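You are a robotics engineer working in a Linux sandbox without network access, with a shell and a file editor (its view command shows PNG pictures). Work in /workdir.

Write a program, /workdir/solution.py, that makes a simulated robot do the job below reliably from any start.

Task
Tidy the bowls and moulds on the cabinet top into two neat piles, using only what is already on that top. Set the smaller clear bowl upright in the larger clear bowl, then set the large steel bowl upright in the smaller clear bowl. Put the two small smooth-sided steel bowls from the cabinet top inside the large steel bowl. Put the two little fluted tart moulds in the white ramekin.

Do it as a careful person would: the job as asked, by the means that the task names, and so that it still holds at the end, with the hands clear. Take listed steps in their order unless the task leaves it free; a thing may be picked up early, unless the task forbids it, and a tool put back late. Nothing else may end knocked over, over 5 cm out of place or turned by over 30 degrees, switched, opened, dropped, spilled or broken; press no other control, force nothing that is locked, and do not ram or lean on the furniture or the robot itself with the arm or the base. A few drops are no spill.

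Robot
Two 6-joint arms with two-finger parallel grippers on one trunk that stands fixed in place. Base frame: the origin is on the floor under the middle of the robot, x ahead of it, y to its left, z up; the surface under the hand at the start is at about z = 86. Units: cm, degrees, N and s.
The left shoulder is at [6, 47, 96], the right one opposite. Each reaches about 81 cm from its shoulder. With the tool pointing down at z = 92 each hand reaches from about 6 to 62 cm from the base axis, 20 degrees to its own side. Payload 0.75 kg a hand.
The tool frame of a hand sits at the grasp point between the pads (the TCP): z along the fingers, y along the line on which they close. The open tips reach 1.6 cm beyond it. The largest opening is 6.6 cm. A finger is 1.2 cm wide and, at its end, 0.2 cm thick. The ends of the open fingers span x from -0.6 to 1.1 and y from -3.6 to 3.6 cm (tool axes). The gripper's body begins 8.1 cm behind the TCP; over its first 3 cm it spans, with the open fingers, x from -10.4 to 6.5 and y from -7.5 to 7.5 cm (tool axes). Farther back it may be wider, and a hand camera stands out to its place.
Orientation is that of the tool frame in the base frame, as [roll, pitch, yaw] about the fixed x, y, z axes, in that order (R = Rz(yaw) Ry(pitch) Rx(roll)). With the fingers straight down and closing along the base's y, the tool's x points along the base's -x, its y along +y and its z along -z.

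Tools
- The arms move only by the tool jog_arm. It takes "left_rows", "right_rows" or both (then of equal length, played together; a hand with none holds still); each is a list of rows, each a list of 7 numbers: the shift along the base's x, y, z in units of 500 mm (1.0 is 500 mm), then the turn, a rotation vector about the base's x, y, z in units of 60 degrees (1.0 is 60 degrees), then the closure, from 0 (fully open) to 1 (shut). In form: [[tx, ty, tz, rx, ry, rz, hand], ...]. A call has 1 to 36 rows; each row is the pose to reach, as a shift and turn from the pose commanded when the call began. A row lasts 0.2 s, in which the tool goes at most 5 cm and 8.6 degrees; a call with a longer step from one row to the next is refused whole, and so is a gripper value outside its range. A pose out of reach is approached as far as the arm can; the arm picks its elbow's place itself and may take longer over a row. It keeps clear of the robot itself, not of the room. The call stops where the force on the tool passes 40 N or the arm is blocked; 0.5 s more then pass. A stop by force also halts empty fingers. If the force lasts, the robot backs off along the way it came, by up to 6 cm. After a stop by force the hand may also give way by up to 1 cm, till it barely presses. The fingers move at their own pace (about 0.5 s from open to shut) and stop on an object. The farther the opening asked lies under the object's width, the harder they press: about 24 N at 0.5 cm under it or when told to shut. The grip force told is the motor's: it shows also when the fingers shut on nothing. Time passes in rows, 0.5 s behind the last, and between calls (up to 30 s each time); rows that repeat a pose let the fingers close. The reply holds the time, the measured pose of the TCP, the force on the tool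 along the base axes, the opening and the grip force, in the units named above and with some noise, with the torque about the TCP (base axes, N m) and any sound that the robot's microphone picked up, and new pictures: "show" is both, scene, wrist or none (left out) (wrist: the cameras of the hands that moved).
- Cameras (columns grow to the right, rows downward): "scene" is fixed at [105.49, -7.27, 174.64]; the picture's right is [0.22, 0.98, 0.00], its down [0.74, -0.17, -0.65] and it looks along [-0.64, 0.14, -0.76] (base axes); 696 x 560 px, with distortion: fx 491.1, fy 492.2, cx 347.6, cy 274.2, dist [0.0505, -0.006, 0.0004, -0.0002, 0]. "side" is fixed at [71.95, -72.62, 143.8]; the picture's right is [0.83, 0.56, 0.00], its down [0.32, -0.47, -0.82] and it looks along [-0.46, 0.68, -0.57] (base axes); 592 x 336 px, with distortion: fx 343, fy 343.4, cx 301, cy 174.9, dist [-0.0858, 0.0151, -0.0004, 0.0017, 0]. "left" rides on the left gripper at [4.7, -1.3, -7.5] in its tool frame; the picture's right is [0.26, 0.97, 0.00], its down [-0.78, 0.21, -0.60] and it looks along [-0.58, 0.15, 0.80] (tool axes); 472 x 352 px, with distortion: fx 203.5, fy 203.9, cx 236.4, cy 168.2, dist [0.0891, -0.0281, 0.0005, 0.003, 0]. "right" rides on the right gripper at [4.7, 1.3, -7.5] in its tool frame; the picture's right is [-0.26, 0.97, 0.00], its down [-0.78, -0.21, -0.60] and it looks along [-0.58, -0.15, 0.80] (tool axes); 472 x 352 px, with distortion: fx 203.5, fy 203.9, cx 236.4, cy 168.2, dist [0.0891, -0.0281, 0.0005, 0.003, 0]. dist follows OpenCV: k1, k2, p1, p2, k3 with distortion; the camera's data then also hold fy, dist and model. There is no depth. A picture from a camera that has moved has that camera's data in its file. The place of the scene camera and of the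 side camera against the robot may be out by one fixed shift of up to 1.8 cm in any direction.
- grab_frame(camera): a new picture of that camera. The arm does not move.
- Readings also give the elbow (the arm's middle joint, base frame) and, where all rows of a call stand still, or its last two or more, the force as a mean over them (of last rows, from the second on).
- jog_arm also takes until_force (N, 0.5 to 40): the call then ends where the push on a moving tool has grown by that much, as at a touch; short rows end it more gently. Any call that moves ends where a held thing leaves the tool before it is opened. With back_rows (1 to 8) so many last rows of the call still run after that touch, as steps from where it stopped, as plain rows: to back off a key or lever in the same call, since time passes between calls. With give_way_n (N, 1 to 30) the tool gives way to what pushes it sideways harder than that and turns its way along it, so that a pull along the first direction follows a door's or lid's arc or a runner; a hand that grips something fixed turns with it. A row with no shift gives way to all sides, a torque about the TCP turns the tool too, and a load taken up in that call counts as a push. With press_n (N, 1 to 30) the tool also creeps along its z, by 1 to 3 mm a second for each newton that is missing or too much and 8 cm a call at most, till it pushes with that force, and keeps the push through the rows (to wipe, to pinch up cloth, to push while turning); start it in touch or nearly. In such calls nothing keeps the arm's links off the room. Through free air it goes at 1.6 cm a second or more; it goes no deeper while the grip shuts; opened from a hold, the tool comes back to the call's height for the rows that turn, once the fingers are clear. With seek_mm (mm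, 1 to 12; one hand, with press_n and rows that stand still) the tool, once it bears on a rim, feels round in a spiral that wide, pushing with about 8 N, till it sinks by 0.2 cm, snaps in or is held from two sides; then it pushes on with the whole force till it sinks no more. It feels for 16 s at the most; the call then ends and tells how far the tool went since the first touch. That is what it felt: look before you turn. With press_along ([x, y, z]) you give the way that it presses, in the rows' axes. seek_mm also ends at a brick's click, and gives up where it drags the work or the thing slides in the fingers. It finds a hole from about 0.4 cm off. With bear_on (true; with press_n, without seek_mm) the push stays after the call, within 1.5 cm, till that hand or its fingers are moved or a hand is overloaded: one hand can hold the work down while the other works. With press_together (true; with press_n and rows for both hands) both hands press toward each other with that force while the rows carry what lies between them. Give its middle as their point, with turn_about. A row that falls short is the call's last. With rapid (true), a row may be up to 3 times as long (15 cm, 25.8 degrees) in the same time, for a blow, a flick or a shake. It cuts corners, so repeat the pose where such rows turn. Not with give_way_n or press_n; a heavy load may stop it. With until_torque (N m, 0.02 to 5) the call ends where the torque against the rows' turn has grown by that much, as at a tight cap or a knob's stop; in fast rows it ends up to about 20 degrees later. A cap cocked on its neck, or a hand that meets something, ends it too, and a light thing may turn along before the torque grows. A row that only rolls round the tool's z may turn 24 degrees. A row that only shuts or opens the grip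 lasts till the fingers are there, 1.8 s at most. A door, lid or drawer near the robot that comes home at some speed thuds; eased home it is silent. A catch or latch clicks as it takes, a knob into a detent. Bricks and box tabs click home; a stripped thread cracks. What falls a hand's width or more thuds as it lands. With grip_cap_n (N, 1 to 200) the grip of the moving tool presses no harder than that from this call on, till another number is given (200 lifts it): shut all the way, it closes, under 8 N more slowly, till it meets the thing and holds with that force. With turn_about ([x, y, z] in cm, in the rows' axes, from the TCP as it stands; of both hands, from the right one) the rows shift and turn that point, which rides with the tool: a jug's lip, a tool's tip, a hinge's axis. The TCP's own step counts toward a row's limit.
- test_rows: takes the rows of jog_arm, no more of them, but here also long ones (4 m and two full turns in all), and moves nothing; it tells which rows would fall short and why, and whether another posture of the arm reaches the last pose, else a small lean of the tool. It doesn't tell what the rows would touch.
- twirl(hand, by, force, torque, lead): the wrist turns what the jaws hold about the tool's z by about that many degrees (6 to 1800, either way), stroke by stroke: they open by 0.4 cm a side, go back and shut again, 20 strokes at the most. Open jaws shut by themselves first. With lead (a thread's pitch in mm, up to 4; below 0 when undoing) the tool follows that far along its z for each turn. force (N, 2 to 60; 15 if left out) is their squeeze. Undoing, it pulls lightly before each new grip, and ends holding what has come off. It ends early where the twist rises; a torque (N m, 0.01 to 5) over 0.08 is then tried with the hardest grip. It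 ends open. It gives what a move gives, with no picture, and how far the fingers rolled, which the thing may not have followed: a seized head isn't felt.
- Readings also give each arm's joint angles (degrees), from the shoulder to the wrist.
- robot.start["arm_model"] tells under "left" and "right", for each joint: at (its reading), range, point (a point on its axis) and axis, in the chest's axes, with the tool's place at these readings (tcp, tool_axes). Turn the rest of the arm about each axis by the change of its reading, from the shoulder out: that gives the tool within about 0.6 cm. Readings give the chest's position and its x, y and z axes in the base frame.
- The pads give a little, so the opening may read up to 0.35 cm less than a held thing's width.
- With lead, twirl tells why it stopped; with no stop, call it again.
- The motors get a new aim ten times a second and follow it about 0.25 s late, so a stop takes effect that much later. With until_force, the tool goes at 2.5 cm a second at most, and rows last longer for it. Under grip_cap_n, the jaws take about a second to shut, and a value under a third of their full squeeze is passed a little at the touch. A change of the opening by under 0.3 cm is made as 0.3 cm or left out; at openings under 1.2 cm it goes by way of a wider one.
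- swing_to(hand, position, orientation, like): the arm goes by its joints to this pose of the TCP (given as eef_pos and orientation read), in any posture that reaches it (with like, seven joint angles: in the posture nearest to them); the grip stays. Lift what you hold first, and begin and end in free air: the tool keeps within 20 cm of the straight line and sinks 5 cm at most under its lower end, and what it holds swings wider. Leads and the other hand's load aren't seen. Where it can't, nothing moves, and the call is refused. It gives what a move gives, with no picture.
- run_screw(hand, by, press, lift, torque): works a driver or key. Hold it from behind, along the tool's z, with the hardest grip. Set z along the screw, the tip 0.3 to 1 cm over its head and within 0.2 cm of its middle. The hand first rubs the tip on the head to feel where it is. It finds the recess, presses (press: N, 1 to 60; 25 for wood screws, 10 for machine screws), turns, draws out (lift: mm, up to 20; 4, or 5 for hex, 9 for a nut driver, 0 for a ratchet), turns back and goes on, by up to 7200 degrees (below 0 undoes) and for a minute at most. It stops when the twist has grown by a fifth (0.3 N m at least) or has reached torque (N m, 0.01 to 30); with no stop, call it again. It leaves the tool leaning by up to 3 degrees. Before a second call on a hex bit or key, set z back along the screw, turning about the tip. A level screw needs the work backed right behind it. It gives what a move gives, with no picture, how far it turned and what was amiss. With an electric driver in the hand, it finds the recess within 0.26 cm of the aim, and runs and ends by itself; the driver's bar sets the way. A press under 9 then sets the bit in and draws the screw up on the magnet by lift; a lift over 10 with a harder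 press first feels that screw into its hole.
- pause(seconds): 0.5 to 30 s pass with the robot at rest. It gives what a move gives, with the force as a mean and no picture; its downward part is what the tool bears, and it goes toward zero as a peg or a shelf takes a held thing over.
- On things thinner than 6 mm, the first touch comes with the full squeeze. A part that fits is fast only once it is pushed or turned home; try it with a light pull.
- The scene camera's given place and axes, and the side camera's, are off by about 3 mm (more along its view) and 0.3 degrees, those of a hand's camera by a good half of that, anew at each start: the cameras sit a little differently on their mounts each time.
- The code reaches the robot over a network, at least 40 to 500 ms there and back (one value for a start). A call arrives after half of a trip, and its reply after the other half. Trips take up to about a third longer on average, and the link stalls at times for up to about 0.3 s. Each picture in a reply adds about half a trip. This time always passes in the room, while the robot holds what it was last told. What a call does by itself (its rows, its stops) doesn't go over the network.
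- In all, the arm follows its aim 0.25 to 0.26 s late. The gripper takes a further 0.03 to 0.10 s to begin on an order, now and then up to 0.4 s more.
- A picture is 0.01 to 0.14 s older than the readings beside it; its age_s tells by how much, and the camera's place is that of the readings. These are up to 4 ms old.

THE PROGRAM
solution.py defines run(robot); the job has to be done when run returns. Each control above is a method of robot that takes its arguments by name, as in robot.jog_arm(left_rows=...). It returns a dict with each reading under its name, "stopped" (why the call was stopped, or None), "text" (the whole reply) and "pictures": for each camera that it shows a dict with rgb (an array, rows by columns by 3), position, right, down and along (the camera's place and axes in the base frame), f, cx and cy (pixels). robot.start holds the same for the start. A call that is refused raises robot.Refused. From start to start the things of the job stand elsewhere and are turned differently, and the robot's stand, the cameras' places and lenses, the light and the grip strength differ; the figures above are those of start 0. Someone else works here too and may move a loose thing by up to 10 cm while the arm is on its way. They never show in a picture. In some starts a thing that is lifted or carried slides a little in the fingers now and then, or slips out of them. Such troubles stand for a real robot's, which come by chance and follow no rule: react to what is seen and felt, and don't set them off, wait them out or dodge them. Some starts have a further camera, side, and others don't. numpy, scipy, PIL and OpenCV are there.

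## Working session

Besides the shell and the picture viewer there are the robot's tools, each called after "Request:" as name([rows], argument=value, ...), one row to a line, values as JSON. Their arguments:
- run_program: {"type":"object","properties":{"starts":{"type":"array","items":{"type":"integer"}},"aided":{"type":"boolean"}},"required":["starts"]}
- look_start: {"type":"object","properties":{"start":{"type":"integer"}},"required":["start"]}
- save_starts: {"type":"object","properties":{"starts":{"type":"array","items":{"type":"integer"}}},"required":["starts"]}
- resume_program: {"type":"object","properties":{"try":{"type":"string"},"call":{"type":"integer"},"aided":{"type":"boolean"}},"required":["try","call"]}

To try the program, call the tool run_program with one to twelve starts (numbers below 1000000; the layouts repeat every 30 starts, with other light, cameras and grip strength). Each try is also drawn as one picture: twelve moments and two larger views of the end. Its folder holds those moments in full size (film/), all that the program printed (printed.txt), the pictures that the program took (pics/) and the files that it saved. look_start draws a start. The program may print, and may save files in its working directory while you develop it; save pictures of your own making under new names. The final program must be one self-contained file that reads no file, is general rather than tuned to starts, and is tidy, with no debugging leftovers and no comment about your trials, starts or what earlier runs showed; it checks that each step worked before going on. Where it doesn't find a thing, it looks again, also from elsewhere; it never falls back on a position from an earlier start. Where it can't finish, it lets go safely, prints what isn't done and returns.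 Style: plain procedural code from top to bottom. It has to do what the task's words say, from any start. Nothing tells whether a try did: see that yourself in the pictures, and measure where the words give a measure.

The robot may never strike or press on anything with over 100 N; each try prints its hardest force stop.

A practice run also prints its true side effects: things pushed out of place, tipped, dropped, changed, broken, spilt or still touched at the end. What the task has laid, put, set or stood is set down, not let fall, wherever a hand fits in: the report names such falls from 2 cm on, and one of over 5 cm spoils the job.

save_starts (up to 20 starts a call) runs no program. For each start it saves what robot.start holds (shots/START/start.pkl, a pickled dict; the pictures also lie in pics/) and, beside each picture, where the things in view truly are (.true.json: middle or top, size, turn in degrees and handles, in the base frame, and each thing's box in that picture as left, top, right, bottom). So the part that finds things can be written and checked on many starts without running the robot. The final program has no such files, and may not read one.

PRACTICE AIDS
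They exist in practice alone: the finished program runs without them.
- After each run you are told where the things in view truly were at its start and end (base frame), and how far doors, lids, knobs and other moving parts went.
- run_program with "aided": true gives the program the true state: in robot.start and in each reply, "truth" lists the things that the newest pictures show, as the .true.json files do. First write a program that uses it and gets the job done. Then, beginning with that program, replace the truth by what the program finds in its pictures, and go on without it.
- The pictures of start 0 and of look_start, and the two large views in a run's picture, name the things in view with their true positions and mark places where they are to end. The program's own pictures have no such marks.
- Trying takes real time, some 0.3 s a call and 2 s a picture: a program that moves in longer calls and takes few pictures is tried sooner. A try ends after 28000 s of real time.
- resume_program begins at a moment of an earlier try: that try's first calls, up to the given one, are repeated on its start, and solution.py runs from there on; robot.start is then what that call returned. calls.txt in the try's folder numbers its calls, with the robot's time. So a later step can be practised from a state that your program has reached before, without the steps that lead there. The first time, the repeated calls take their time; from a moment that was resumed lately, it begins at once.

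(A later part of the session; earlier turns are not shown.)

```bash
cd /workdir && ls && cat geo.py kin.py dev.py && cat solution.py
```

```text
__pycache__
det.py
dev.py
geo.py
kin.py
mont.py
pics
prof.py
reach.py
runs
shift.py
shifts.pkl
shots
solution.py
start0
summ.py
v
wr.py
import numpy as np, cv2, pickle, json, glob
from scipy.spatial.transform import Rotation as Rot
def camR(c): return np.array([c['right'],c['down'],c['along']])
def project(c,P):
    q=(np.asarray(P)-c['position'])@camR(c).T
    z=np.maximum(q[...,2],1e-3)
    x=q[...,0]/z;y=q[...,1]/z
    k1,k2,p1,p2,k3=c['dist']; r2=x*x+y*y
    s=1+r2*(k1+r2*(k2+r2*k3))
    u=c['f']*(x*s+2*p1*x*y+p2*(r2+2*x*x))+c['cx']; v=c['fy']*(y*s+p1*(r2+2*y*y)+2*p2*x*y)+c['cy']
    bad=(q[...,2]<1)|(r2>2.6)
    return np.stack([np.where(bad,-1e3,u),np.where(bad,-1e3,v)],-1)
def rays(c,uv):
    K=np.array([[c['f'],0,c['cx']],[0,c['fy'],c['cy']],[0,0,1]])
    n=cv2.undistortPointsIter(np.array(uv,float).reshape(-1,1,2),K,np.array(c['dist'],float),None,None,(3,50,1e-9)).reshape(-1,2)
    return np.c_[n,np.ones(len(n))]@camR(c)
def rectify(c,z,x0,x1,y0,y1,res):
    X,Y=np.meshgrid(np.arange(x0,x1,res),np.arange(y0,y1,res),indexing='ij')
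    uv=project(c,np.stack([X,Y,np.full_like(X,z)],-1)).astype(np.float32)
    return cv2.remap(c['rgb'],uv[...,0],uv[...,1],cv2.INTER_CUBIC)
def circle(cen,r,n=90):
    a=np.linspace(0,2*np.pi,n,endpoint=False)
    return np.array(cen)+r*np.c_[np.cos(a),np.sin(a),0*a]
def things(T):
    return [t for t in T if 'centre' in t and 'size' in t]
import numpy as np
from scipy.spatial.transform import Rotation as Rot
def fk(m,q,jac=False):
    R=np.eye(3);t=np.zeros(3);ax=[];pt=[]
    for a,p,q0,qi in zip(m['axis'],m['point'],m['at'],q):
        a=np.array(a);p=np.array(p)
        ax.append(R@a);pt.append(R@p+t)
        if np.linalg.norm(a)<.5: continue
        Ri=Rot.from_rotvec(a/np.linalg.norm(a)*np.radians(qi-q0)).as_matrix()
        t=t+R@(p-Ri@p);R=R@Ri
    P=R@np.array(m['tcp'])+t; Rt=R@np.array(m['tool_axes']).T
    if jac:
        J=np.array([np.r_[np.cross(a,P-p),a] for a,p in zip(ax,pt)]).T
        return P+[0,0,96],Rt,J
    return P+[0,0,96],Rt
K6=[0,1,3,4,5,6]
def ikn(m,q,P,R):
    q=np.array(q,float)
    for i in range(30):
        p,r,J=fk(m,q,True)
        e=np.r_[P-p,Rot.from_matrix(R@r.T).as_rotvec()]
        q[K6]+=np.degrees(np.linalg.lstsq(J[:,K6],e,rcond=None)[0]).clip(-8,8)
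        if np.abs(e).max()<1e-4:break
    return q
import numpy as np, pickle, time
from scipy.spatial.transform import Rotation as Rot
np.set_printoptions(precision=2,suppress=True,linewidth=200)
LOG=[]; S={}
SH={'left':np.array([6,47,96.]),'right':np.array([6,-47,96.])}
def init(robot): S['robot']=robot; S['r']=robot.start; LOG.append(robot.start)
def pose(side):
    r=S['r']
    return np.array(r[side+'_eef_pos']), Rot.from_euler('xyz',r[side+'_orientation'],degrees=True).as_matrix()
def move(side,p,R,op,show=None,step=3.0,hold=1,quiet=False,**kw):
    p0,R0=pose(side)
    cl=float(np.clip(1-op/6.6,0,1))
    dp=np.array(p)-p0; rv=np.degrees(Rot.from_matrix(R@R0.T).as_rotvec())
    n=int(max(1,np.ceil(np.linalg.norm(dp)/step),np.ceil(np.linalg.norm(rv)/7)))
    rows=[list(dp*k/n/50)+list(rv*k/n/60)+[cl] for k in list(range(1,n+1))+[n]*hold]
    a={side+'_rows':rows}
    if show:a['show']=show
    t0=time.time(); c0=S['r']['clock']; r=S['robot'].jog_arm(**a,**kw); S['r']=r; r['cmd']=(side,dp,rv,op); r['dt']=(time.time()-t0,r['clock']-c0)
    p1,R1=pose(side)
    if not quiet or r['stopped']: print(len(LOG),side,'at',p1,'err',p1-p,np.round(np.degrees(Rot.from_matrix(R1@R.T).as_rotvec()),1),'F',r[side+'_ft_force'],r['stopped'],r[side+'_opening'],r[side+'_finger_force'],[ (k,r[k]) for k in r if 'sound' in k or 'hear' in k or 'micro' in k])
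    LOG.append(r)
    return r
def goto(side,p,R,op,tol=0.25,**kw):
    move(side,p,R,op,quiet=True,**kw)
    for k in range(3):
        if np.linalg.norm(pose(side)[0]-p)<tol: break
        move(side,p,R,op,quiet=True)
    print(len(LOG),'goto',k,pose(side)[0],pose(side)[0]-p)
def grip(side,op,show=None,**kw):
    p,R=pose(side); return move(side,p,R,op,hold=3,show=show,**kw)
def snap(cam):
    t0=time.time(); g=S['robot'].grab_frame(camera=cam); print('snap',cam,round(time.time()-t0,1)); r=dict(S['r']); r.pop('cmd',None); r['pictures']=g['pictures']; r['truth']=g.get('truth'); LOG.append(r); S['r']=r
def tool(u,tilt,flip=1,twist=0):
    t=np.radians(tilt)
    z=u*np.sin(t)+np.array([0,0,-np.cos(t)])
    y=flip*(u*np.cos(t)+np.array([0,0,np.sin(t)]))
    return np.column_stack([np.cross(y,z),y,z])@Rot.from_euler('y',twist,degrees=True).as_matrix()
KIND={20.0:'big',17.0:'mid',13.0:'steel',8.0:'ram',7.6:'cup',6.4:'mould'}
def objs(kind):
    return [t for t in S['r']['truth'] if 'centre' in t and 'size' in t and KIND.get(t['size'][0])==kind]
def near(kind,p): return min(objs(kind),key=lambda t:np.linalg.norm(np.array(t['centre'][:2])-p[:2]))
def tell(tag,*kinds):
    print('   ',tag,[(k,t['centre'],t['tilt'],t['foot_top_z']) for k in kinds for t in objs(k)])
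def done(): pickle.dump(LOG,open('log.pkl','wb'))
import sys; sys.path.insert(0,'/workdir')
from dev import *
Z=np.array([0,0,1.])
def look(side,c,rad,top,tilt,back):
    flip=1 if side=='right' else -1
    c=np.array([c[0],c[1],86+top])
    u=c-SH[side];u[2]=0;u/=np.linalg.norm(u)
    R=tool(u,tilt,flip)
    h=c-u*rad-R[:,2]*back
    move(side,[h[0]-2*u[0],h[1]-2*u[1],103],R,3,quiet=True,step=4.5)
    move(side,h,R,3,quiet=True,step=2,show='wrist')
    move(side,h+Z*5-2*u,R,3,quiet=True,step=2)
def run(robot):
    print(time.time())
    init(robot)
    P={k:sorted([t['centre'] for t in objs(k)],key=lambda c:c[1]) for k in KIND.values()}
    print(P)
    look('right',P['mould'][0],3,2.7,20,7)
    look('right',P['ram'][0],3,5,5,7)
    look('right',P['steel'][0],6.4,6.1,25,7)
    move('right',[30,-40,110],pose('right')[1],3,step=4.5)
    look('left',P['cup'][1],3.8,3.4,10,7)
    look('left',P['mid'][0],8.4,6.9,25,7)
    if P['big']: look('left',P['big'][0],10,8.1,35,7)
    snap('left');snap('scene');snap('side')
    print([np.round(r['dt'],1).tolist() for r in LOG if 'cmd' in r])
    print(time.time())
    done()
```

```bash
cd /workdir && cat det.py wr.py prof.py reach.py mont.py; ls runs runs/*
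```

```text
from geo import *
import time
from reach import truth
KN={20.0:'big',17.0:'mid',13.0:'steel',8.0:'ram',7.6:'cup',6.4:'mould'}
SHAPE={'big':(9.9,8.1),'mid':(8.4,6.9),'steel':(6.4,6.1),'ram':(4.0,5.0),'cup':(3.8,3.4),'mould':(3.05,2.7)}
def edge_field(pic,sig=0.8,k=2.0):
    g=np.log(pic['rgb'].astype(np.float32).mean(2)+25)
    g=cv2.GaussianBlur(g,(0,0),sig)
    gx=cv2.Sobel(g,-1,1,0)/8; gy=cv2.Sobel(g,-1,0,1)/8
    gx-=cv2.GaussianBlur(gx,(0,0),3); gy-=cv2.GaussianBlur(gy,(0,0),3)
    e=gx*gx+gy*gy
    n=np.percentile(e,30)
    b=lambda a,s=0.8:cv2.GaussianBlur(a,(0,0),s)
    den=b(e)+k*k*n*3
    return np.dstack([b(gx*gx)/den,b(gx*gy)/den,b(gy*gy)/den])
X0,X1,Y0,Y1,RES=14,95,-62,62,0.25
def ring_map(pic,F,r,z):
    X,Y=np.meshgrid(np.arange(X0,X1,RES),np.arange(Y0,Y1,RES),indexing='ij')
    uv=project(pic,np.stack([X,Y,np.full_like(X,z)],-1)).astype(np.float32)
    T=cv2.remap(F,uv[...,0],uv[...,1],cv2.INTER_LINEAR)
    ux,uy=np.gradient(uv[...,0]);vx,vy=np.gradient(uv[...,1])
    a,b,c=T[...,0],T[...,1],T[...,2]
    xx=a*ux*ux+2*b*ux*vx+c*vx*vx; yy=a*uy*uy+2*b*uy*vy+c*vy*vy; xy=a*ux*uy+b*(ux*vy+uy*vx)+c*vx*vy
    s=(a+c)/(xx+yy+1e-9)
    C=((xx-yy)*s).astype(np.float32);Sn=(2*xy*s).astype(np.float32)
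    n=int(r/RES)+4; dx,dy=np.mgrid[-n:n+1,-n:n+1]*RES
    w=np.exp(-.5*((np.hypot(dx,dy)-r)/0.14)**2); w/=w.sum(); t=2*np.arctan2(dy,dx)
    return cv2.filter2D(C,-1,w*np.cos(t),borderType=0)+cv2.filter2D(Sn,-1,w*np.sin(t),borderType=0)
def peaks(m,n=5,sep=3):
    m=m.copy();o=[]
    for _ in range(n):
        i,j=np.unravel_index(m.argmax(),m.shape); o.append((X0+i*RES,Y0+j*RES,float(m[i,j])))
        cv2.circle(m,(int(j),int(i)),int(sep/RES),-9,-1)
    return np.array(o)
def gt(s):
    G={}
    for t in truth(s):
        k=KN.get(t['size'][0])
        if k: G.setdefault(k,[]).append(t['centre'][:2])
    if 'big' not in G:
        for f in glob.glob(f'shots/{s}/pics/*.true.json'):
            for t in json.load(open(f))['things']:
                if t['name']=='glass bowl' and t['size'][0]==8.1: G['big']=[t['top'][:2]]
    return G
if __name__=='__main__':
  import sys
  cam=sys.argv[1]
  for s in range(40):
    pic=pickle.load(open(f'shots/{s}/start.pkl','rb'))['pictures'][cam]
    t0=time.time();F=edge_field(pic);G=gt(s);o=[]
    for k,(r,h) in SHAPE.items():
        if k not in G: o.append(k+' ?');continue
        m=ring_map(pic,F,r,86+h); P=peaks(m,12)
        d=np.linalg.norm(P[:,None,:2]-np.array(G[k])[None],axis=2)
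        ok=d.min(1)<3
        tr=[P[d[:,i]<3,2].max() if (d[:,i]<3).any() else 0 for i in range(len(G[k]))]
        o.append(f"{k} {min(tr):.2f}/{P[~ok,2].max():.2f}{'*' if min(tr)<P[~ok,2].max() else ' '}")
    print(s,' | '.join(o),round(time.time()-t0,2))
from det import *
from scipy.ndimage import map_coordinates
np.set_printoptions(precision=2,suppress=True,linewidth=200)
def toolpose(r,side): return np.array(r[side+'_eef_pos']),Rot.from_euler('xyz',r[side+'_orientation'],degrees=True).as_matrix()
FING=[np.array([[x,y,z] for x in xs for y in ys]) for z,xs,ys in((1.8,(-.4,.9),(-.1,.3)),(-4.3,(-2.0,2.2),(.4,2.9)))]
KNUCK=np.array([[x,y,z] for z,xs,ys in((-4.2,(-2.0,2.4),(.4,2.9)),(-5.4,(-2.4,2.9),(.5,2.9)),(-7.3,(-2.4,2.0),(.6,2.9))) for x in xs for y in ys])
def pin(c,P):
    q=(P-c['position'])@camR(c).T
    z=np.maximum(q[:,2],.3); x=q[:,0]/z;y=q[:,1]/z
    r2=np.minimum(x*x+y*y,1.8); s=1+r2*(c['dist'][0]+r2*c['dist'][1])
    return np.c_[c['f']*x*s+c['cx'],c['fy']*y*s+c['cy']]
def finger_mask(pic,p,R,op):
    m=np.zeros(pic['rgb'].shape[:2],np.uint8)
    for s in(-1,1):
        for part in(np.vstack(FING),KNUCK):
            P=(part+[0,op/2,0])*[1,s,1]
            cv2.fillConvexPoly(m,cv2.convexHull(pin(pic,P@R.T+p).astype(np.int32)),1)
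    return cv2.dilate(m,np.ones((9,9),np.uint8))>0
def sample(F,uv):
    sh=uv.shape[:-1]; uv=uv.reshape(sh[0],-1,2).astype(np.float32)
    return cv2.remap(F,uv,None,cv2.INTER_LINEAR).reshape(*sh,-1)
def ring_resp(pic,F,P):
    uv=project(pic,P)
    t=np.roll(uv,1,-2)-np.roll(uv,-1,-2); t/=np.linalg.norm(t,axis=-1,keepdims=True)+1e-9
    T=sample(F,uv); nx,ny=t[...,1],-t[...,0]
    return (T[...,0]-T[...,2])*(nx*nx-ny*ny)+4*T[...,1]*nx*ny
def fit_cam(pic,fields,rings,p,rng):
    rings=np.array(rings); sig0=np.array([.6,.6,.6,3,3,3.])
    mu=np.zeros(6);C=np.diag(sig0**2)
    for it in range(24):
        F=fields[min(it//6,len(fields)-1)]
        X=rng.multivariate_normal(mu,C,600)
        Rm=Rot.from_rotvec(X[:,3:],degrees=True).as_matrix()
        P=np.einsum('nkmi,nij->nkmj',rings[None]-p-X[:,None,None,:3],Rm)+p
        sc=ring_resp(pic,F,P).sum((1,2))-0.5*((X/sig0)**2).sum(1)*.5
        el=X[np.argsort(-sc)[:40]]
        d=el-mu;mu=el.mean(0);C=.4*C+.6*d.T@d/len(d)
    Rm=Rot.from_rotvec(mu[3:],degrees=True).as_matrix()
    return mu,(rings-p-mu[:3])@Rm+p,sc.max()
if __name__=='__main__':
  from mont import mont
  ims=[];lab=[]
  rng=np.random.default_rng(0)
  for run in ('005_start1','005_start2','005_start8','003_start0'):
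    L=pickle.load(open(f'runs/{run}/log.pkl','rb'))
    TT={(t['size'][0],tuple(t['centre'])) for r in L for t in things(r['truth']) if t['size'][0] in KN}
    for i,r in enumerate(L):
      for side in('left','right'):
        if side not in r['pictures'] or (i==0 and side=='left'): continue
        pic=r['pictures'][side];p,R=toolpose(r,side)
        m=finger_mask(pic,p,R,r[side+'_opening'])
        F=edge_field(pic,1.0);F[m]=0
        fields=[cv2.GaussianBlur(F,(0,0),s) for s in(4,2.5,1.5,.8)]
        rings=[circle([c[0],c[1],86+SHAPE[KN[k]][1]],SHAPE[KN[k]][0],60) for k,c in TT if np.linalg.norm(np.array(c[:2])-p[:2])<28]
        mu,P,sc=fit_cam(pic,fields,rings,p,rng)
        print(run,i,side,'p',p,'dp',mu[:3],'rot',mu[3:],'tool',R.T@mu[3:],round(sc))
        im=pic['rgb'][:,:,::-1].copy()
        cv2.drawContours(im,cv2.findContours(m.astype(np.uint8),0,1)[0],-1,(255,0,0))
        for u in project(pic,P).reshape(-1,2): cv2.circle(im,(int(u[0]+.5),int(u[1]+.5)),1,(0,255,0),-1)
        ims.append(im);lab.append(f'{run} {i}')
  mont(ims[:16],'v/a.png',4,1,lab)
from wr import *
from mont import mont
PROF={'big':[(4.6,0),(7.2,1.9),(8.9,4.4),(9.7,6.6),(10,8.1)],
'mid':[(3.9,0),(6.1,1.6),(7.55,3.75),(8.25,5.6),(8.5,6.9)],
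'steel':[(3.3,0),(5.2,1.7),(6.0,3.6),(6.5,6.1)],
'ram':[(3.5,0),(4.1,5.0)],'cup':[(3.0,0),(3.9,3.4)],'mould':[(1.85,0),(3.15,2.7)]}
if __name__=='__main__':
  ims=[];lab=[]
  for s,cam in((9,'side'),(2,'side'),(21,'scene'),(7,'side')):
    pic=pickle.load(open(f'shots/{s}/start.pkl','rb'))['pictures'][cam];G=gt(s)
    F=edge_field(pic,.7)
    for k in PROF:
        c=G[k][-1]; pr=np.array(PROF[k])
        base=circle([c[0],c[1],86+pr[-1,1]],pr[-1,0]-.08,60)
        sh=pickle.load(open('shifts.pkl','rb'))[s,cam][:3]
        d=np.array([[a,b,0] for a in np.arange(-1.5,1.5,.08) for b in np.arange(-1.5,1.5,.08)])+sh
        d=d[ring_resp(pic,F,base[None]+d[:,None]).sum(1).argmax()]
        uv=[project(pic,circle([c[0],c[1],86+z],r,60)+d) for r,z in pr]
        a=np.vstack(uv);m=(a.min(0)+a.max(0))/2;w=np.ptp(a,axis=0).max()*.62;sc=155/w
        A=np.array([[sc,0,155-sc*m[0]],[0,sc,155-sc*m[1]]])
        im=cv2.warpAffine(pic['rgb'][:,:,::-1],A,(310,310),flags=cv2.INTER_CUBIC)
        im=cv2.normalize(im,None,0,330 if k in('big','mid') else 255,cv2.NORM_MINMAX)
        for u in uv:
            for x in (u@A[:,:2].T+A[:,2])[::2]: cv2.circle(im,(int(x[0]+.5),int(x[1]+.5)),1,(0,255,0),-1)
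        ims.append(im);lab.append(f'{s} {k}')
  mont(ims,'v/a.png',6,1,lab)
import json, numpy as np, glob
SL=np.array([6,47]);SR=np.array([6,-47])
def truth(s):
    T={}
    for f in glob.glob(f'shots/{s}/pics/*.true.json'):
        for t in json.load(open(f))['things']:
            if 'centre' in t and 'size' in t: T[(t['name'],t['size'][0],tuple(t['centre']))]=t
    return sorted(T.values(),key=lambda t:(t['name'],t['size'][0],t['centre'][1]))
if __name__=='__main__':
  names=set()
  for s in range(30):
    o=[]
    for t in truth(s):
        names.add((t['name'],tuple(t['size'])))
        if t['name'] not in('clear bowl','issue bowl','ramekin','small steel bowl','tart mould'): continue
        c=np.array(t['centre'][:2])
        o.append(f"{t['name'][:2]}{t['size'][0]:.0f} {np.linalg.norm(c-SL):.0f}/{np.linalg.norm(c-SR):.0f}")
    print(s,' | '.join(o))
  print(sorted(names))
import sys, cv2, numpy as np, os
def mont(files,out,cols=3,scale=1.0,labels=None):
    ims=[]
    for i,f in enumerate(files):
        im=cv2.imread(f) if isinstance(f,str) else f
        if scale!=1: im=cv2.resize(im,None,fx=scale,fy=scale,interpolation=cv2.INTER_CUBIC if scale>1 else cv2.INTER_AREA)
        im=np.ascontiguousarray(im)
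        lab=labels[i] if labels else (os.path.basename(f)[:-4] if isinstance(f,str) else '')
        cv2.putText(im,lab,(4,16),0,.5,(0,255,255),1); ims.append(im)
    h=max(i.shape[0] for i in ims); w=max(i.shape[1] for i in ims)
    ims=[cv2.copyMakeBorder(i,0,h-i.shape[0],0,w-i.shape[1],0) for i in ims]
    while len(ims)%cols: ims.append(np.zeros_like(ims[0]))
    cv2.imwrite(out,np.vstack([np.hstack(ims[i:i+cols]) for i in range(0,len(ims),cols)]))
if __name__=='__main__':
    mont(sys.argv[4:],sys.argv[1],int(sys.argv[2]),float(sys.argv[3]))
runs:
003_start0
004_start0
005_start1
005_start2
005_start8

runs/003_start0:
calls.txt
film
film.png
log.pkl
pics
printed.txt
solution.py

runs/004_start0:
calls.txt
film
film.png
log.pkl
pics
printed.txt
solution.py

runs/005_start1:
calls.txt
film
film.png
log.pkl
pics
printed.txt
solution.py

runs/005_start2:
calls.txt
film
film.png
log.pkl
pics
printed.txt
solution.py

runs/005_start8:
calls.txt
film
film.png
log.pkl
pics
printed.txt
solution.py
```

View /workdir/start0/pics/000_scene.png

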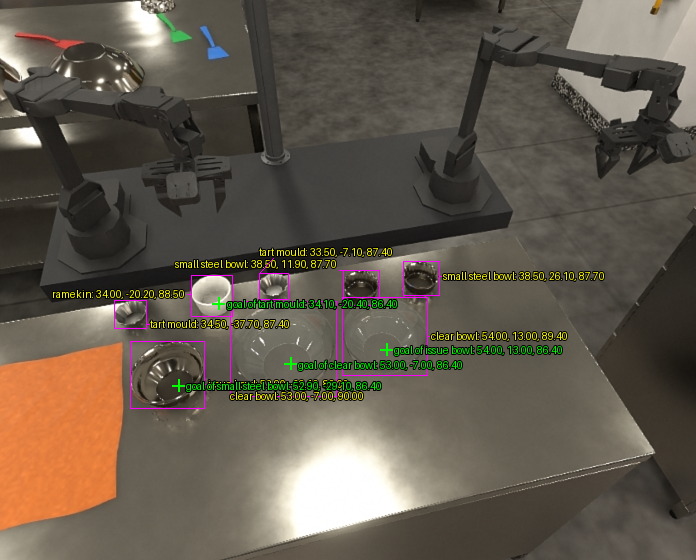

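View /workdir/runs/004_start0/film.png

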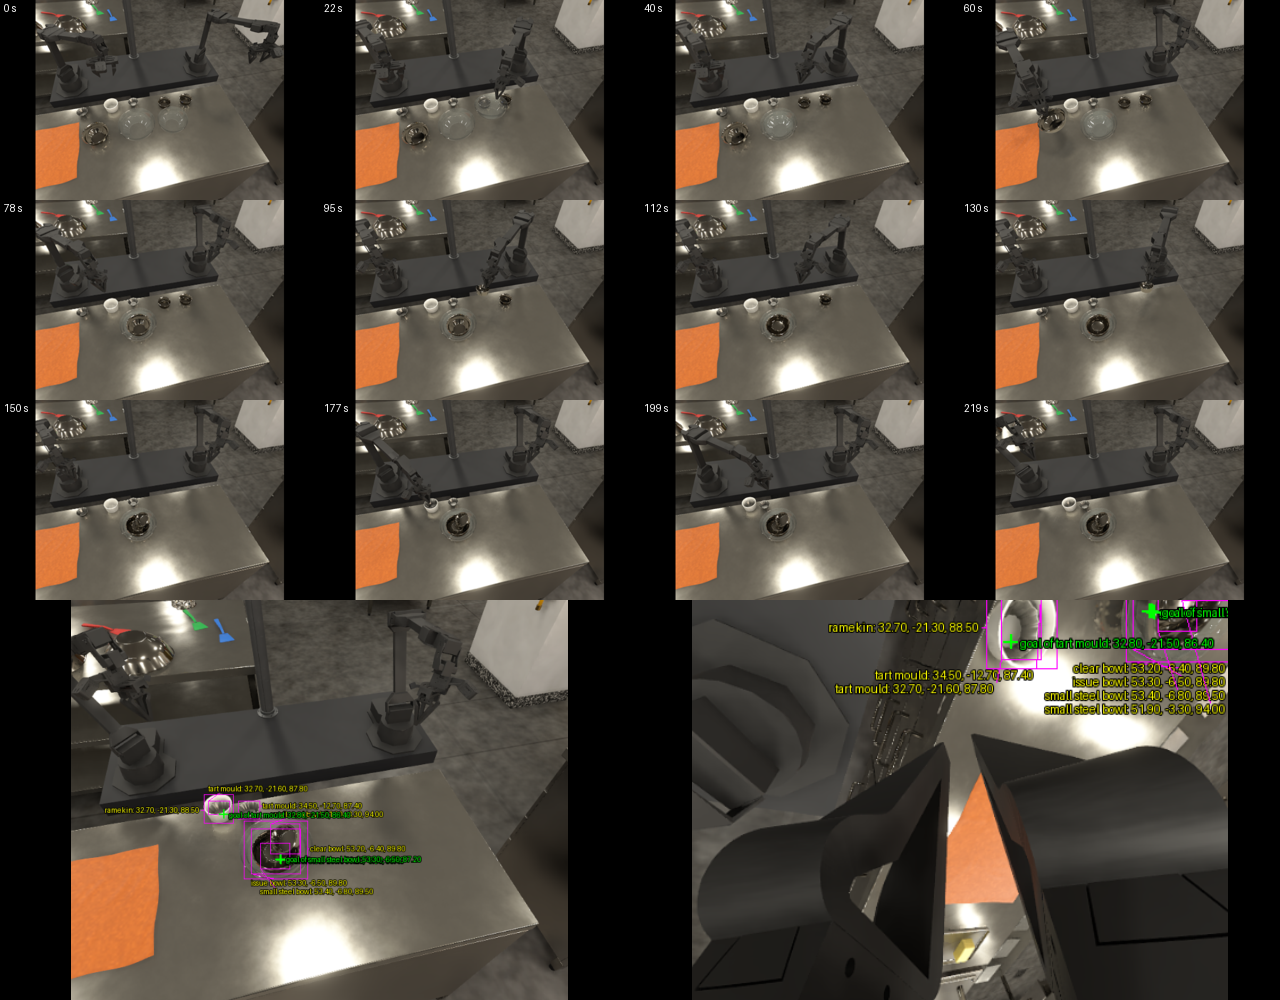

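```bash
cd /workdir && python3 -c "
import pickle,numpy as np
s=pickle.load(open('shots/0/start.pkl','rb'))
print(s.keys()); 
import pprint; pprint.pprint(s['arm_model'])
"; python3 reach.py; cat runs/004_start0/solution.py; nproc; free -g; python3 -c "import sklearn" ; python3 -c "import torch"; python3 -c "import numba"; which gcc g++ cc
```

```text
dict_keys(['stopped', 'text', 'clock', 'left_eef_pos', 'left_orientation', 'left_ft_force', 'left_wrist_torque', 'left_opening', 'left_finger_force', 'left_joint angles', 'left_elbow', 'right_eef_pos', 'right_orientation', 'right_ft_force', 'right_wrist_torque', 'right_opening', 'right_finger_force', 'right_joint angles', 'right_elbow', 'chest position', 'chest axes', 'pictures', 'arm_model'])
{'left': {'at': [-34.38, 3.02, 0.01, 79.97, -0.05, 99.14, -34.42],
          'axis': [[0.0, 0.0, -1.0],
                   [-0.5647, 0.8253, 0.0],
                   [0.0, 0.0, 0.0],
                   [-0.5647, 0.8253, 0.0],
                   [-0.8191, -0.5605, -0.122],
                   [-0.5648, 0.8253, 0.0008],
                   [0.0312, 0.0204, 0.9993]],
          'point': [[6.0, 47.0, -4.81],
                    [6.0, 47.0, 0.0],
                    [6.0, 47.0, 0.0],
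                    [12.21, 51.25, 29.64],
                    [28.6, 62.46, 32.08],
                    [36.79, 68.07, 33.3],
                    [36.46, 67.85, 22.84]],
          'range': [[-175.0, 175.0],
                    [-104.0, 70.0],
                    [0.0, 0.0],
                    [2.0, 178.0],
                    [-175.0, 175.0],
                    [-105.0, 126.0],
                    [-175.0, 175.0]],
          'slides': [False, False, False, False, False, False, False],
          'tcp': [36.17, 67.66, 13.34],
          'tool_axes': [[-0.9995, 0.0001, 0.0304],
                        [-0.0005, 0.9998, -0.0204],
                        [-0.0304, -0.0204, -0.9993]]},
 'right': {'at': [49.54, 3.38, 0.0, 76.64, 0.05, 100.42, 49.47],
           'axis': [[0.0, 0.0, 1.0],
                    [-0.7608, 0.6489, 0.0],
                    [0.0, 0.0, 0.0],
                    [-0.7608, 0.6489, 0.0],
                    [0.6391, 0.7493, 0.1733],
                    [-0.7609, 0.6488, 0.0009],
                    [-0.0056, -0.0052, -1.0]],
           'point': [[6.0, -47.0, -4.8],
                     [6.0, -47.0, 0.0],
                     [6.0, -47.0, 0.0],
                     [11.0, -41.13, 29.6],
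                     [23.79, -26.15, 33.06],
                     [30.18, -18.65, 34.8],
                     [30.12, -18.71, 24.32]],
           'range': [[-175.0, 175.0],
                     [-104.0, 70.0],
                     [0.0, 0.0],
                     [2.0, 178.0],
                     [-175.0, 175.0],
                     [-105.0, 126.0],
                     [-175.0, 175.0]],
           'slides': [False, False, False, False, False, False, False],
           'tcp': [30.07, -18.76, 14.82],
           'tool_axes': [[-1.0, -0.0005, 0.0048],
                         [-0.0005, 1.0, -0.0052],
                         [-0.0048, -0.0052, -1.0]]}}
0 cl17 59/77 | cl20 72/62 | is13 89/50 | ra8 73/39 | sm8 48/67 | sm8 39/80 | ta6 89/30 | ta6 61/48
1 cl17 70/91 | cl20 74/67 | is13 97/63 | ra8 74/44 | sm8 56/61 | sm8 56/76 | ta6 96/34 | ta6 64/55
2 cl17 57/102 | cl20 69/82 | is13 81/62 | ra8 63/51 | sm8 36/74 | sm8 33/90 | ta6 77/48 | ta6 54/67
3 cl17 55/87 | cl20 71/65 | is13 89/56 | ra8 65/44 | sm8 43/67 | sm8 36/82 | ta6 85/32 | ta6 57/55
4 cl17 63/92 | is13 97/64 | ra8 73/43 | sm8 54/63 | sm8 43/83 | ta6 87/43 | ta6 68/57
5 cl17 66/87 | cl20 75/68 | is13 92/60 | ra8 83/49 | sm8 51/57 | sm8 46/70 | ta6 87/34 | ta6 62/46
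6 cl17 50/91 | cl20 64/69 | is13 84/60 | ra8 66/47 | sm8 44/67 | sm8 31/90 | ta6 81/44 | ta6 54/54
7 cl17 56/95 | cl20 68/65 | is13 88/59 | ra8 76/38 | sm8 47/64 | sm8 39/82 | ta6 88/31 | ta6 57/52
8 cl17 59/95 | cl20 67/73 | is13 88/67 | ra8 75/51 | sm8 43/66 | sm8 36/81 | ta6 85/32 | ta6 54/54
9 cl17 64/89 | cl20 72/62 | is13 87/48 | ra8 74/37 | sm8 54/60 | sm8 50/73 | ta6 87/30 | ta6 59/49
10 cl17 61/93 | cl20 68/72 | is13 88/65 | ra8 67/51 | sm8 47/68 | sm8 38/90 | ta6 78/49 | ta6 56/59
11 cl17 55/90 | cl20 68/65 | is13 89/57 | ra8 67/43 | sm8 50/59 | sm8 39/71 | ta6 78/33 | ta6 59/51
12 cl17 59/97 | cl20 64/69 | is13 87/62 | ra8 64/49 | sm8 43/66 | sm8 37/80 | ta6 72/40 | ta6 52/56
13 cl17 67/95 | cl20 69/70 | is13 82/56 | ra8 67/49 | sm8 44/75 | sm8 35/87 | ta6 83/36 | ta6 53/65
14 cl17 54/86 | cl20 68/65 | is13 81/53 | ra8 74/37 | sm8 48/65 | sm8 36/81 | ta6 88/33 | ta6 55/53
15 cl17 71/94 | cl20 71/69 | is13 91/64 | ra8 84/49 | sm8 52/64 | sm8 36/83 | ta6 81/37 | ta6 62/56
16 cl17 51/92 | cl20 69/72 | is13 82/56 | ra8 63/47 | sm8 44/68 | sm8 35/79 | ta6 74/40 | ta6 53/59
17 cl17 57/84 | cl20 70/65 | is13 90/59 | ra8 71/42 | sm8 52/59 | sm8 42/70 | ta6 85/47 | ta6 63/52
18 cl17 63/97 | cl20 64/69 | is13 85/60 | ra8 64/48 | sm8 47/66 | sm8 40/80 | ta6 74/38 | ta6 54/54
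19 cl17 63/87 | cl20 68/65 | is13 87/56 | ra8 65/44 | sm8 47/62 | sm8 34/87 | ta6 81/40 | ta6 56/53
20 cl17 58/102 | cl20 70/82 | is13 82/61 | ra8 59/61 | sm8 38/74 | sm8 31/87 | ta6 73/42 | ta6 50/59
21 cl17 65/86 | cl20 79/70 | is13 93/59 | ra8 77/47 | sm8 57/59 | sm8 45/80 | ta6 95/33 | ta6 66/49
22 cl17 53/91 | cl20 69/74 | is13 86/65 | ra8 65/45 | sm8 40/74 | sm8 31/86 | ta6 74/48 | ta6 56/55
23 cl17 61/92 | cl20 64/69 | is13 80/59 | ra8 60/52 | sm8 33/79 | sm8 35/92 | ta6 72/38 | ta6 49/65
24 cl17 56/85 | cl20 68/65 | is13 82/54 | ra8 69/40 | sm8 49/63 | sm8 40/73 | ta6 82/38 | ta6 56/52
25 cl17 54/84 | cl20 71/69 | is13 91/61 | ra8 68/42 | sm8 49/60 | sm8 38/74 | ta6 82/43 | ta6 56/50
26 cl17 62/90 | cl20 68/65 | is13 81/51 | ra8 75/38 | sm8 39/72 | sm8 32/83 | ta6 94/30 | ta6 57/51
27 cl17 56/88 | cl20 70/67 | is13 87/56 | ra8 76/37 | sm8 40/75 | sm8 36/86 | ta6 89/28 | ta6 57/51
28 cl17 49/92 | cl20 65/75 | is13 86/65 | ra8 78/37 | sm8 41/71 | sm8 31/84 | ta6 91/29 | ta6 57/53
29 cl17 53/92 | cl20 70/76 | is13 88/61 | ra8 74/52 | sm8 48/61 | sm8 35/76 | ta6 78/37 | ta6 59/48
[('clear bowl', (17.0, 17.0, 6.9)), ('clear bowl', (20.0, 20.0, 8.1)), ('issue bowl', (13.0, 13.0, 6.1)), ('ramekin', (8.0, 8.2, 5.0)), ('small steel bowl', (7.6, 7.8, 3.4)), ('tart mould', (6.4, 5.5, 2.7))]
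import sys; sys.path.insert(0,'/workdir')
from dev import *
Z=np.array([0,0,1.])
def carry(side,kind,at,rad,top,tilt,depth,dest,dz,watch,opn=3.0):
    flip=1 if side=='right' else -1
    c=np.array(near(kind,np.array(at))['centre']); c[2]=86+top
    u=c-SH[side];u[2]=0;u/=np.linalg.norm(u)
    R=tool(u,tilt,flip)
    g=c-u*rad+R[:,2]*(depth-1.6)
    p,R0=pose(side)
    move(side,[p[0],p[1],max(p[2],106)],R0,opn,quiet=True)
    h=g-R[:,2]*6
    move(side,[h[0],h[1],106],R,opn,quiet=True)
    goto(side,h,R,opn); snap(side)
    goto(side,g,R,opn,step=1.5); snap(side)
    grip(side,0,show='wrist'); tell('gripped',kind)
    move(side,g+Z*3,R,0,step=1,show='both'); tell('lifted',kind)
    move(side,g+Z*11,R,0,step=2); snap('scene'); tell('high',kind)
    d=np.array(near(dest,c)['centre']); d[2]=86+top+dz
    u2=d-SH[side];u2[2]=0;u2/=np.linalg.norm(u2)
    R2=tool(u2,tilt,flip); g2=d-u2*rad+R2[:,2]*(depth-1.6)
    goto(side,[g2[0],g2[1],g[2]+11],R2,0); snap(side); tell('over',kind)
    t=near(kind,d); e=np.array(t['centre'])-d; e[2]=0
    g2=g2-e; g2[2]=pose(side)[0][2]-(t['foot_top_z'][0]-86-dz)
    goto(side,g2+Z*3,R2,0,step=1.5); snap(side); tell('low',*watch)
    move(side,g2,R2,0,step=0.5,show='both'); tell('down',*watch)
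    grip(side,1.2,show='wrist'); tell('open',*watch)
    move(side,pose(side)[0]-R2[:,2]*4+Z*2,R2,1.2,step=1,show='wrist'); tell('off',*watch)
    move(side,pose(side)[0]+Z*8-u2*15,R2,1.2)
def run(robot):
    init(robot)
    move('right',[30,-35,110],pose('right')[1],6.6)
    carry('left','mid',[54,13],8.35,6.9,22,2.5,'big',0.4,['mid','big'])
    move('left',[32,40,110],pose('left')[1],3)
    carry('right','steel',[53,-29],6.3,6.1,15,2.2,'big',0.8,['steel','mid','big'])
    move('right',[30,-35,110],pose('right')[1],3)
    carry('left','cup',[38,12],3.75,3.4,20,1.5,'steel',1.4,['cup','steel'],2.4)
    carry('left','cup',[38,26],3.75,3.4,20,1.5,'steel',2.8,['cup','steel'],2.4)
    move('left',[32,40,110],pose('left')[1],3)
    carry('right','mould',[34,-37],3.05,2.7,20,1.3,'ram',1.5,['mould','ram'],2.2)
    carry('right','mould',[34,-7],3.05,2.7,20,1.3,'ram',2.0,['mould','ram'],2.2)
    snap('scene'); tell('end','mould','cup','steel','mid','big','ram')
    done()
2
               total        used        free      shared  buff/cache   available
Mem:               3           0           3           0           0           3
Swap:              0           0           0Traceback (most recent call last):
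  File "<string>", line 1, in <module>
    import sklearn
ModuleNotFoundError: No module named 'sklearn'
Traceback (most recent call last):
  File "<string>", line 1, in <module>
    import torch
ModuleNotFoundError: No module named 'torch'
Traceback (most recent call last):
  File "<string>", line 1, in <module>
    import numba
ModuleNotFoundError: No module named 'numba'
which: no gcc in (/usr/local/sbin:/usr/local/bin:/usr/sbin:/usr/bin:/sbin:/bin)
which: no g++ in (/usr/local/sbin:/usr/local/bin:/usr/sbin:/usr/bin:/sbin:/bin)
which: no cc in (/usr/local/sbin:/usr/local/bin:/usr/sbin:/usr/bin:/sbin:/bin)
```

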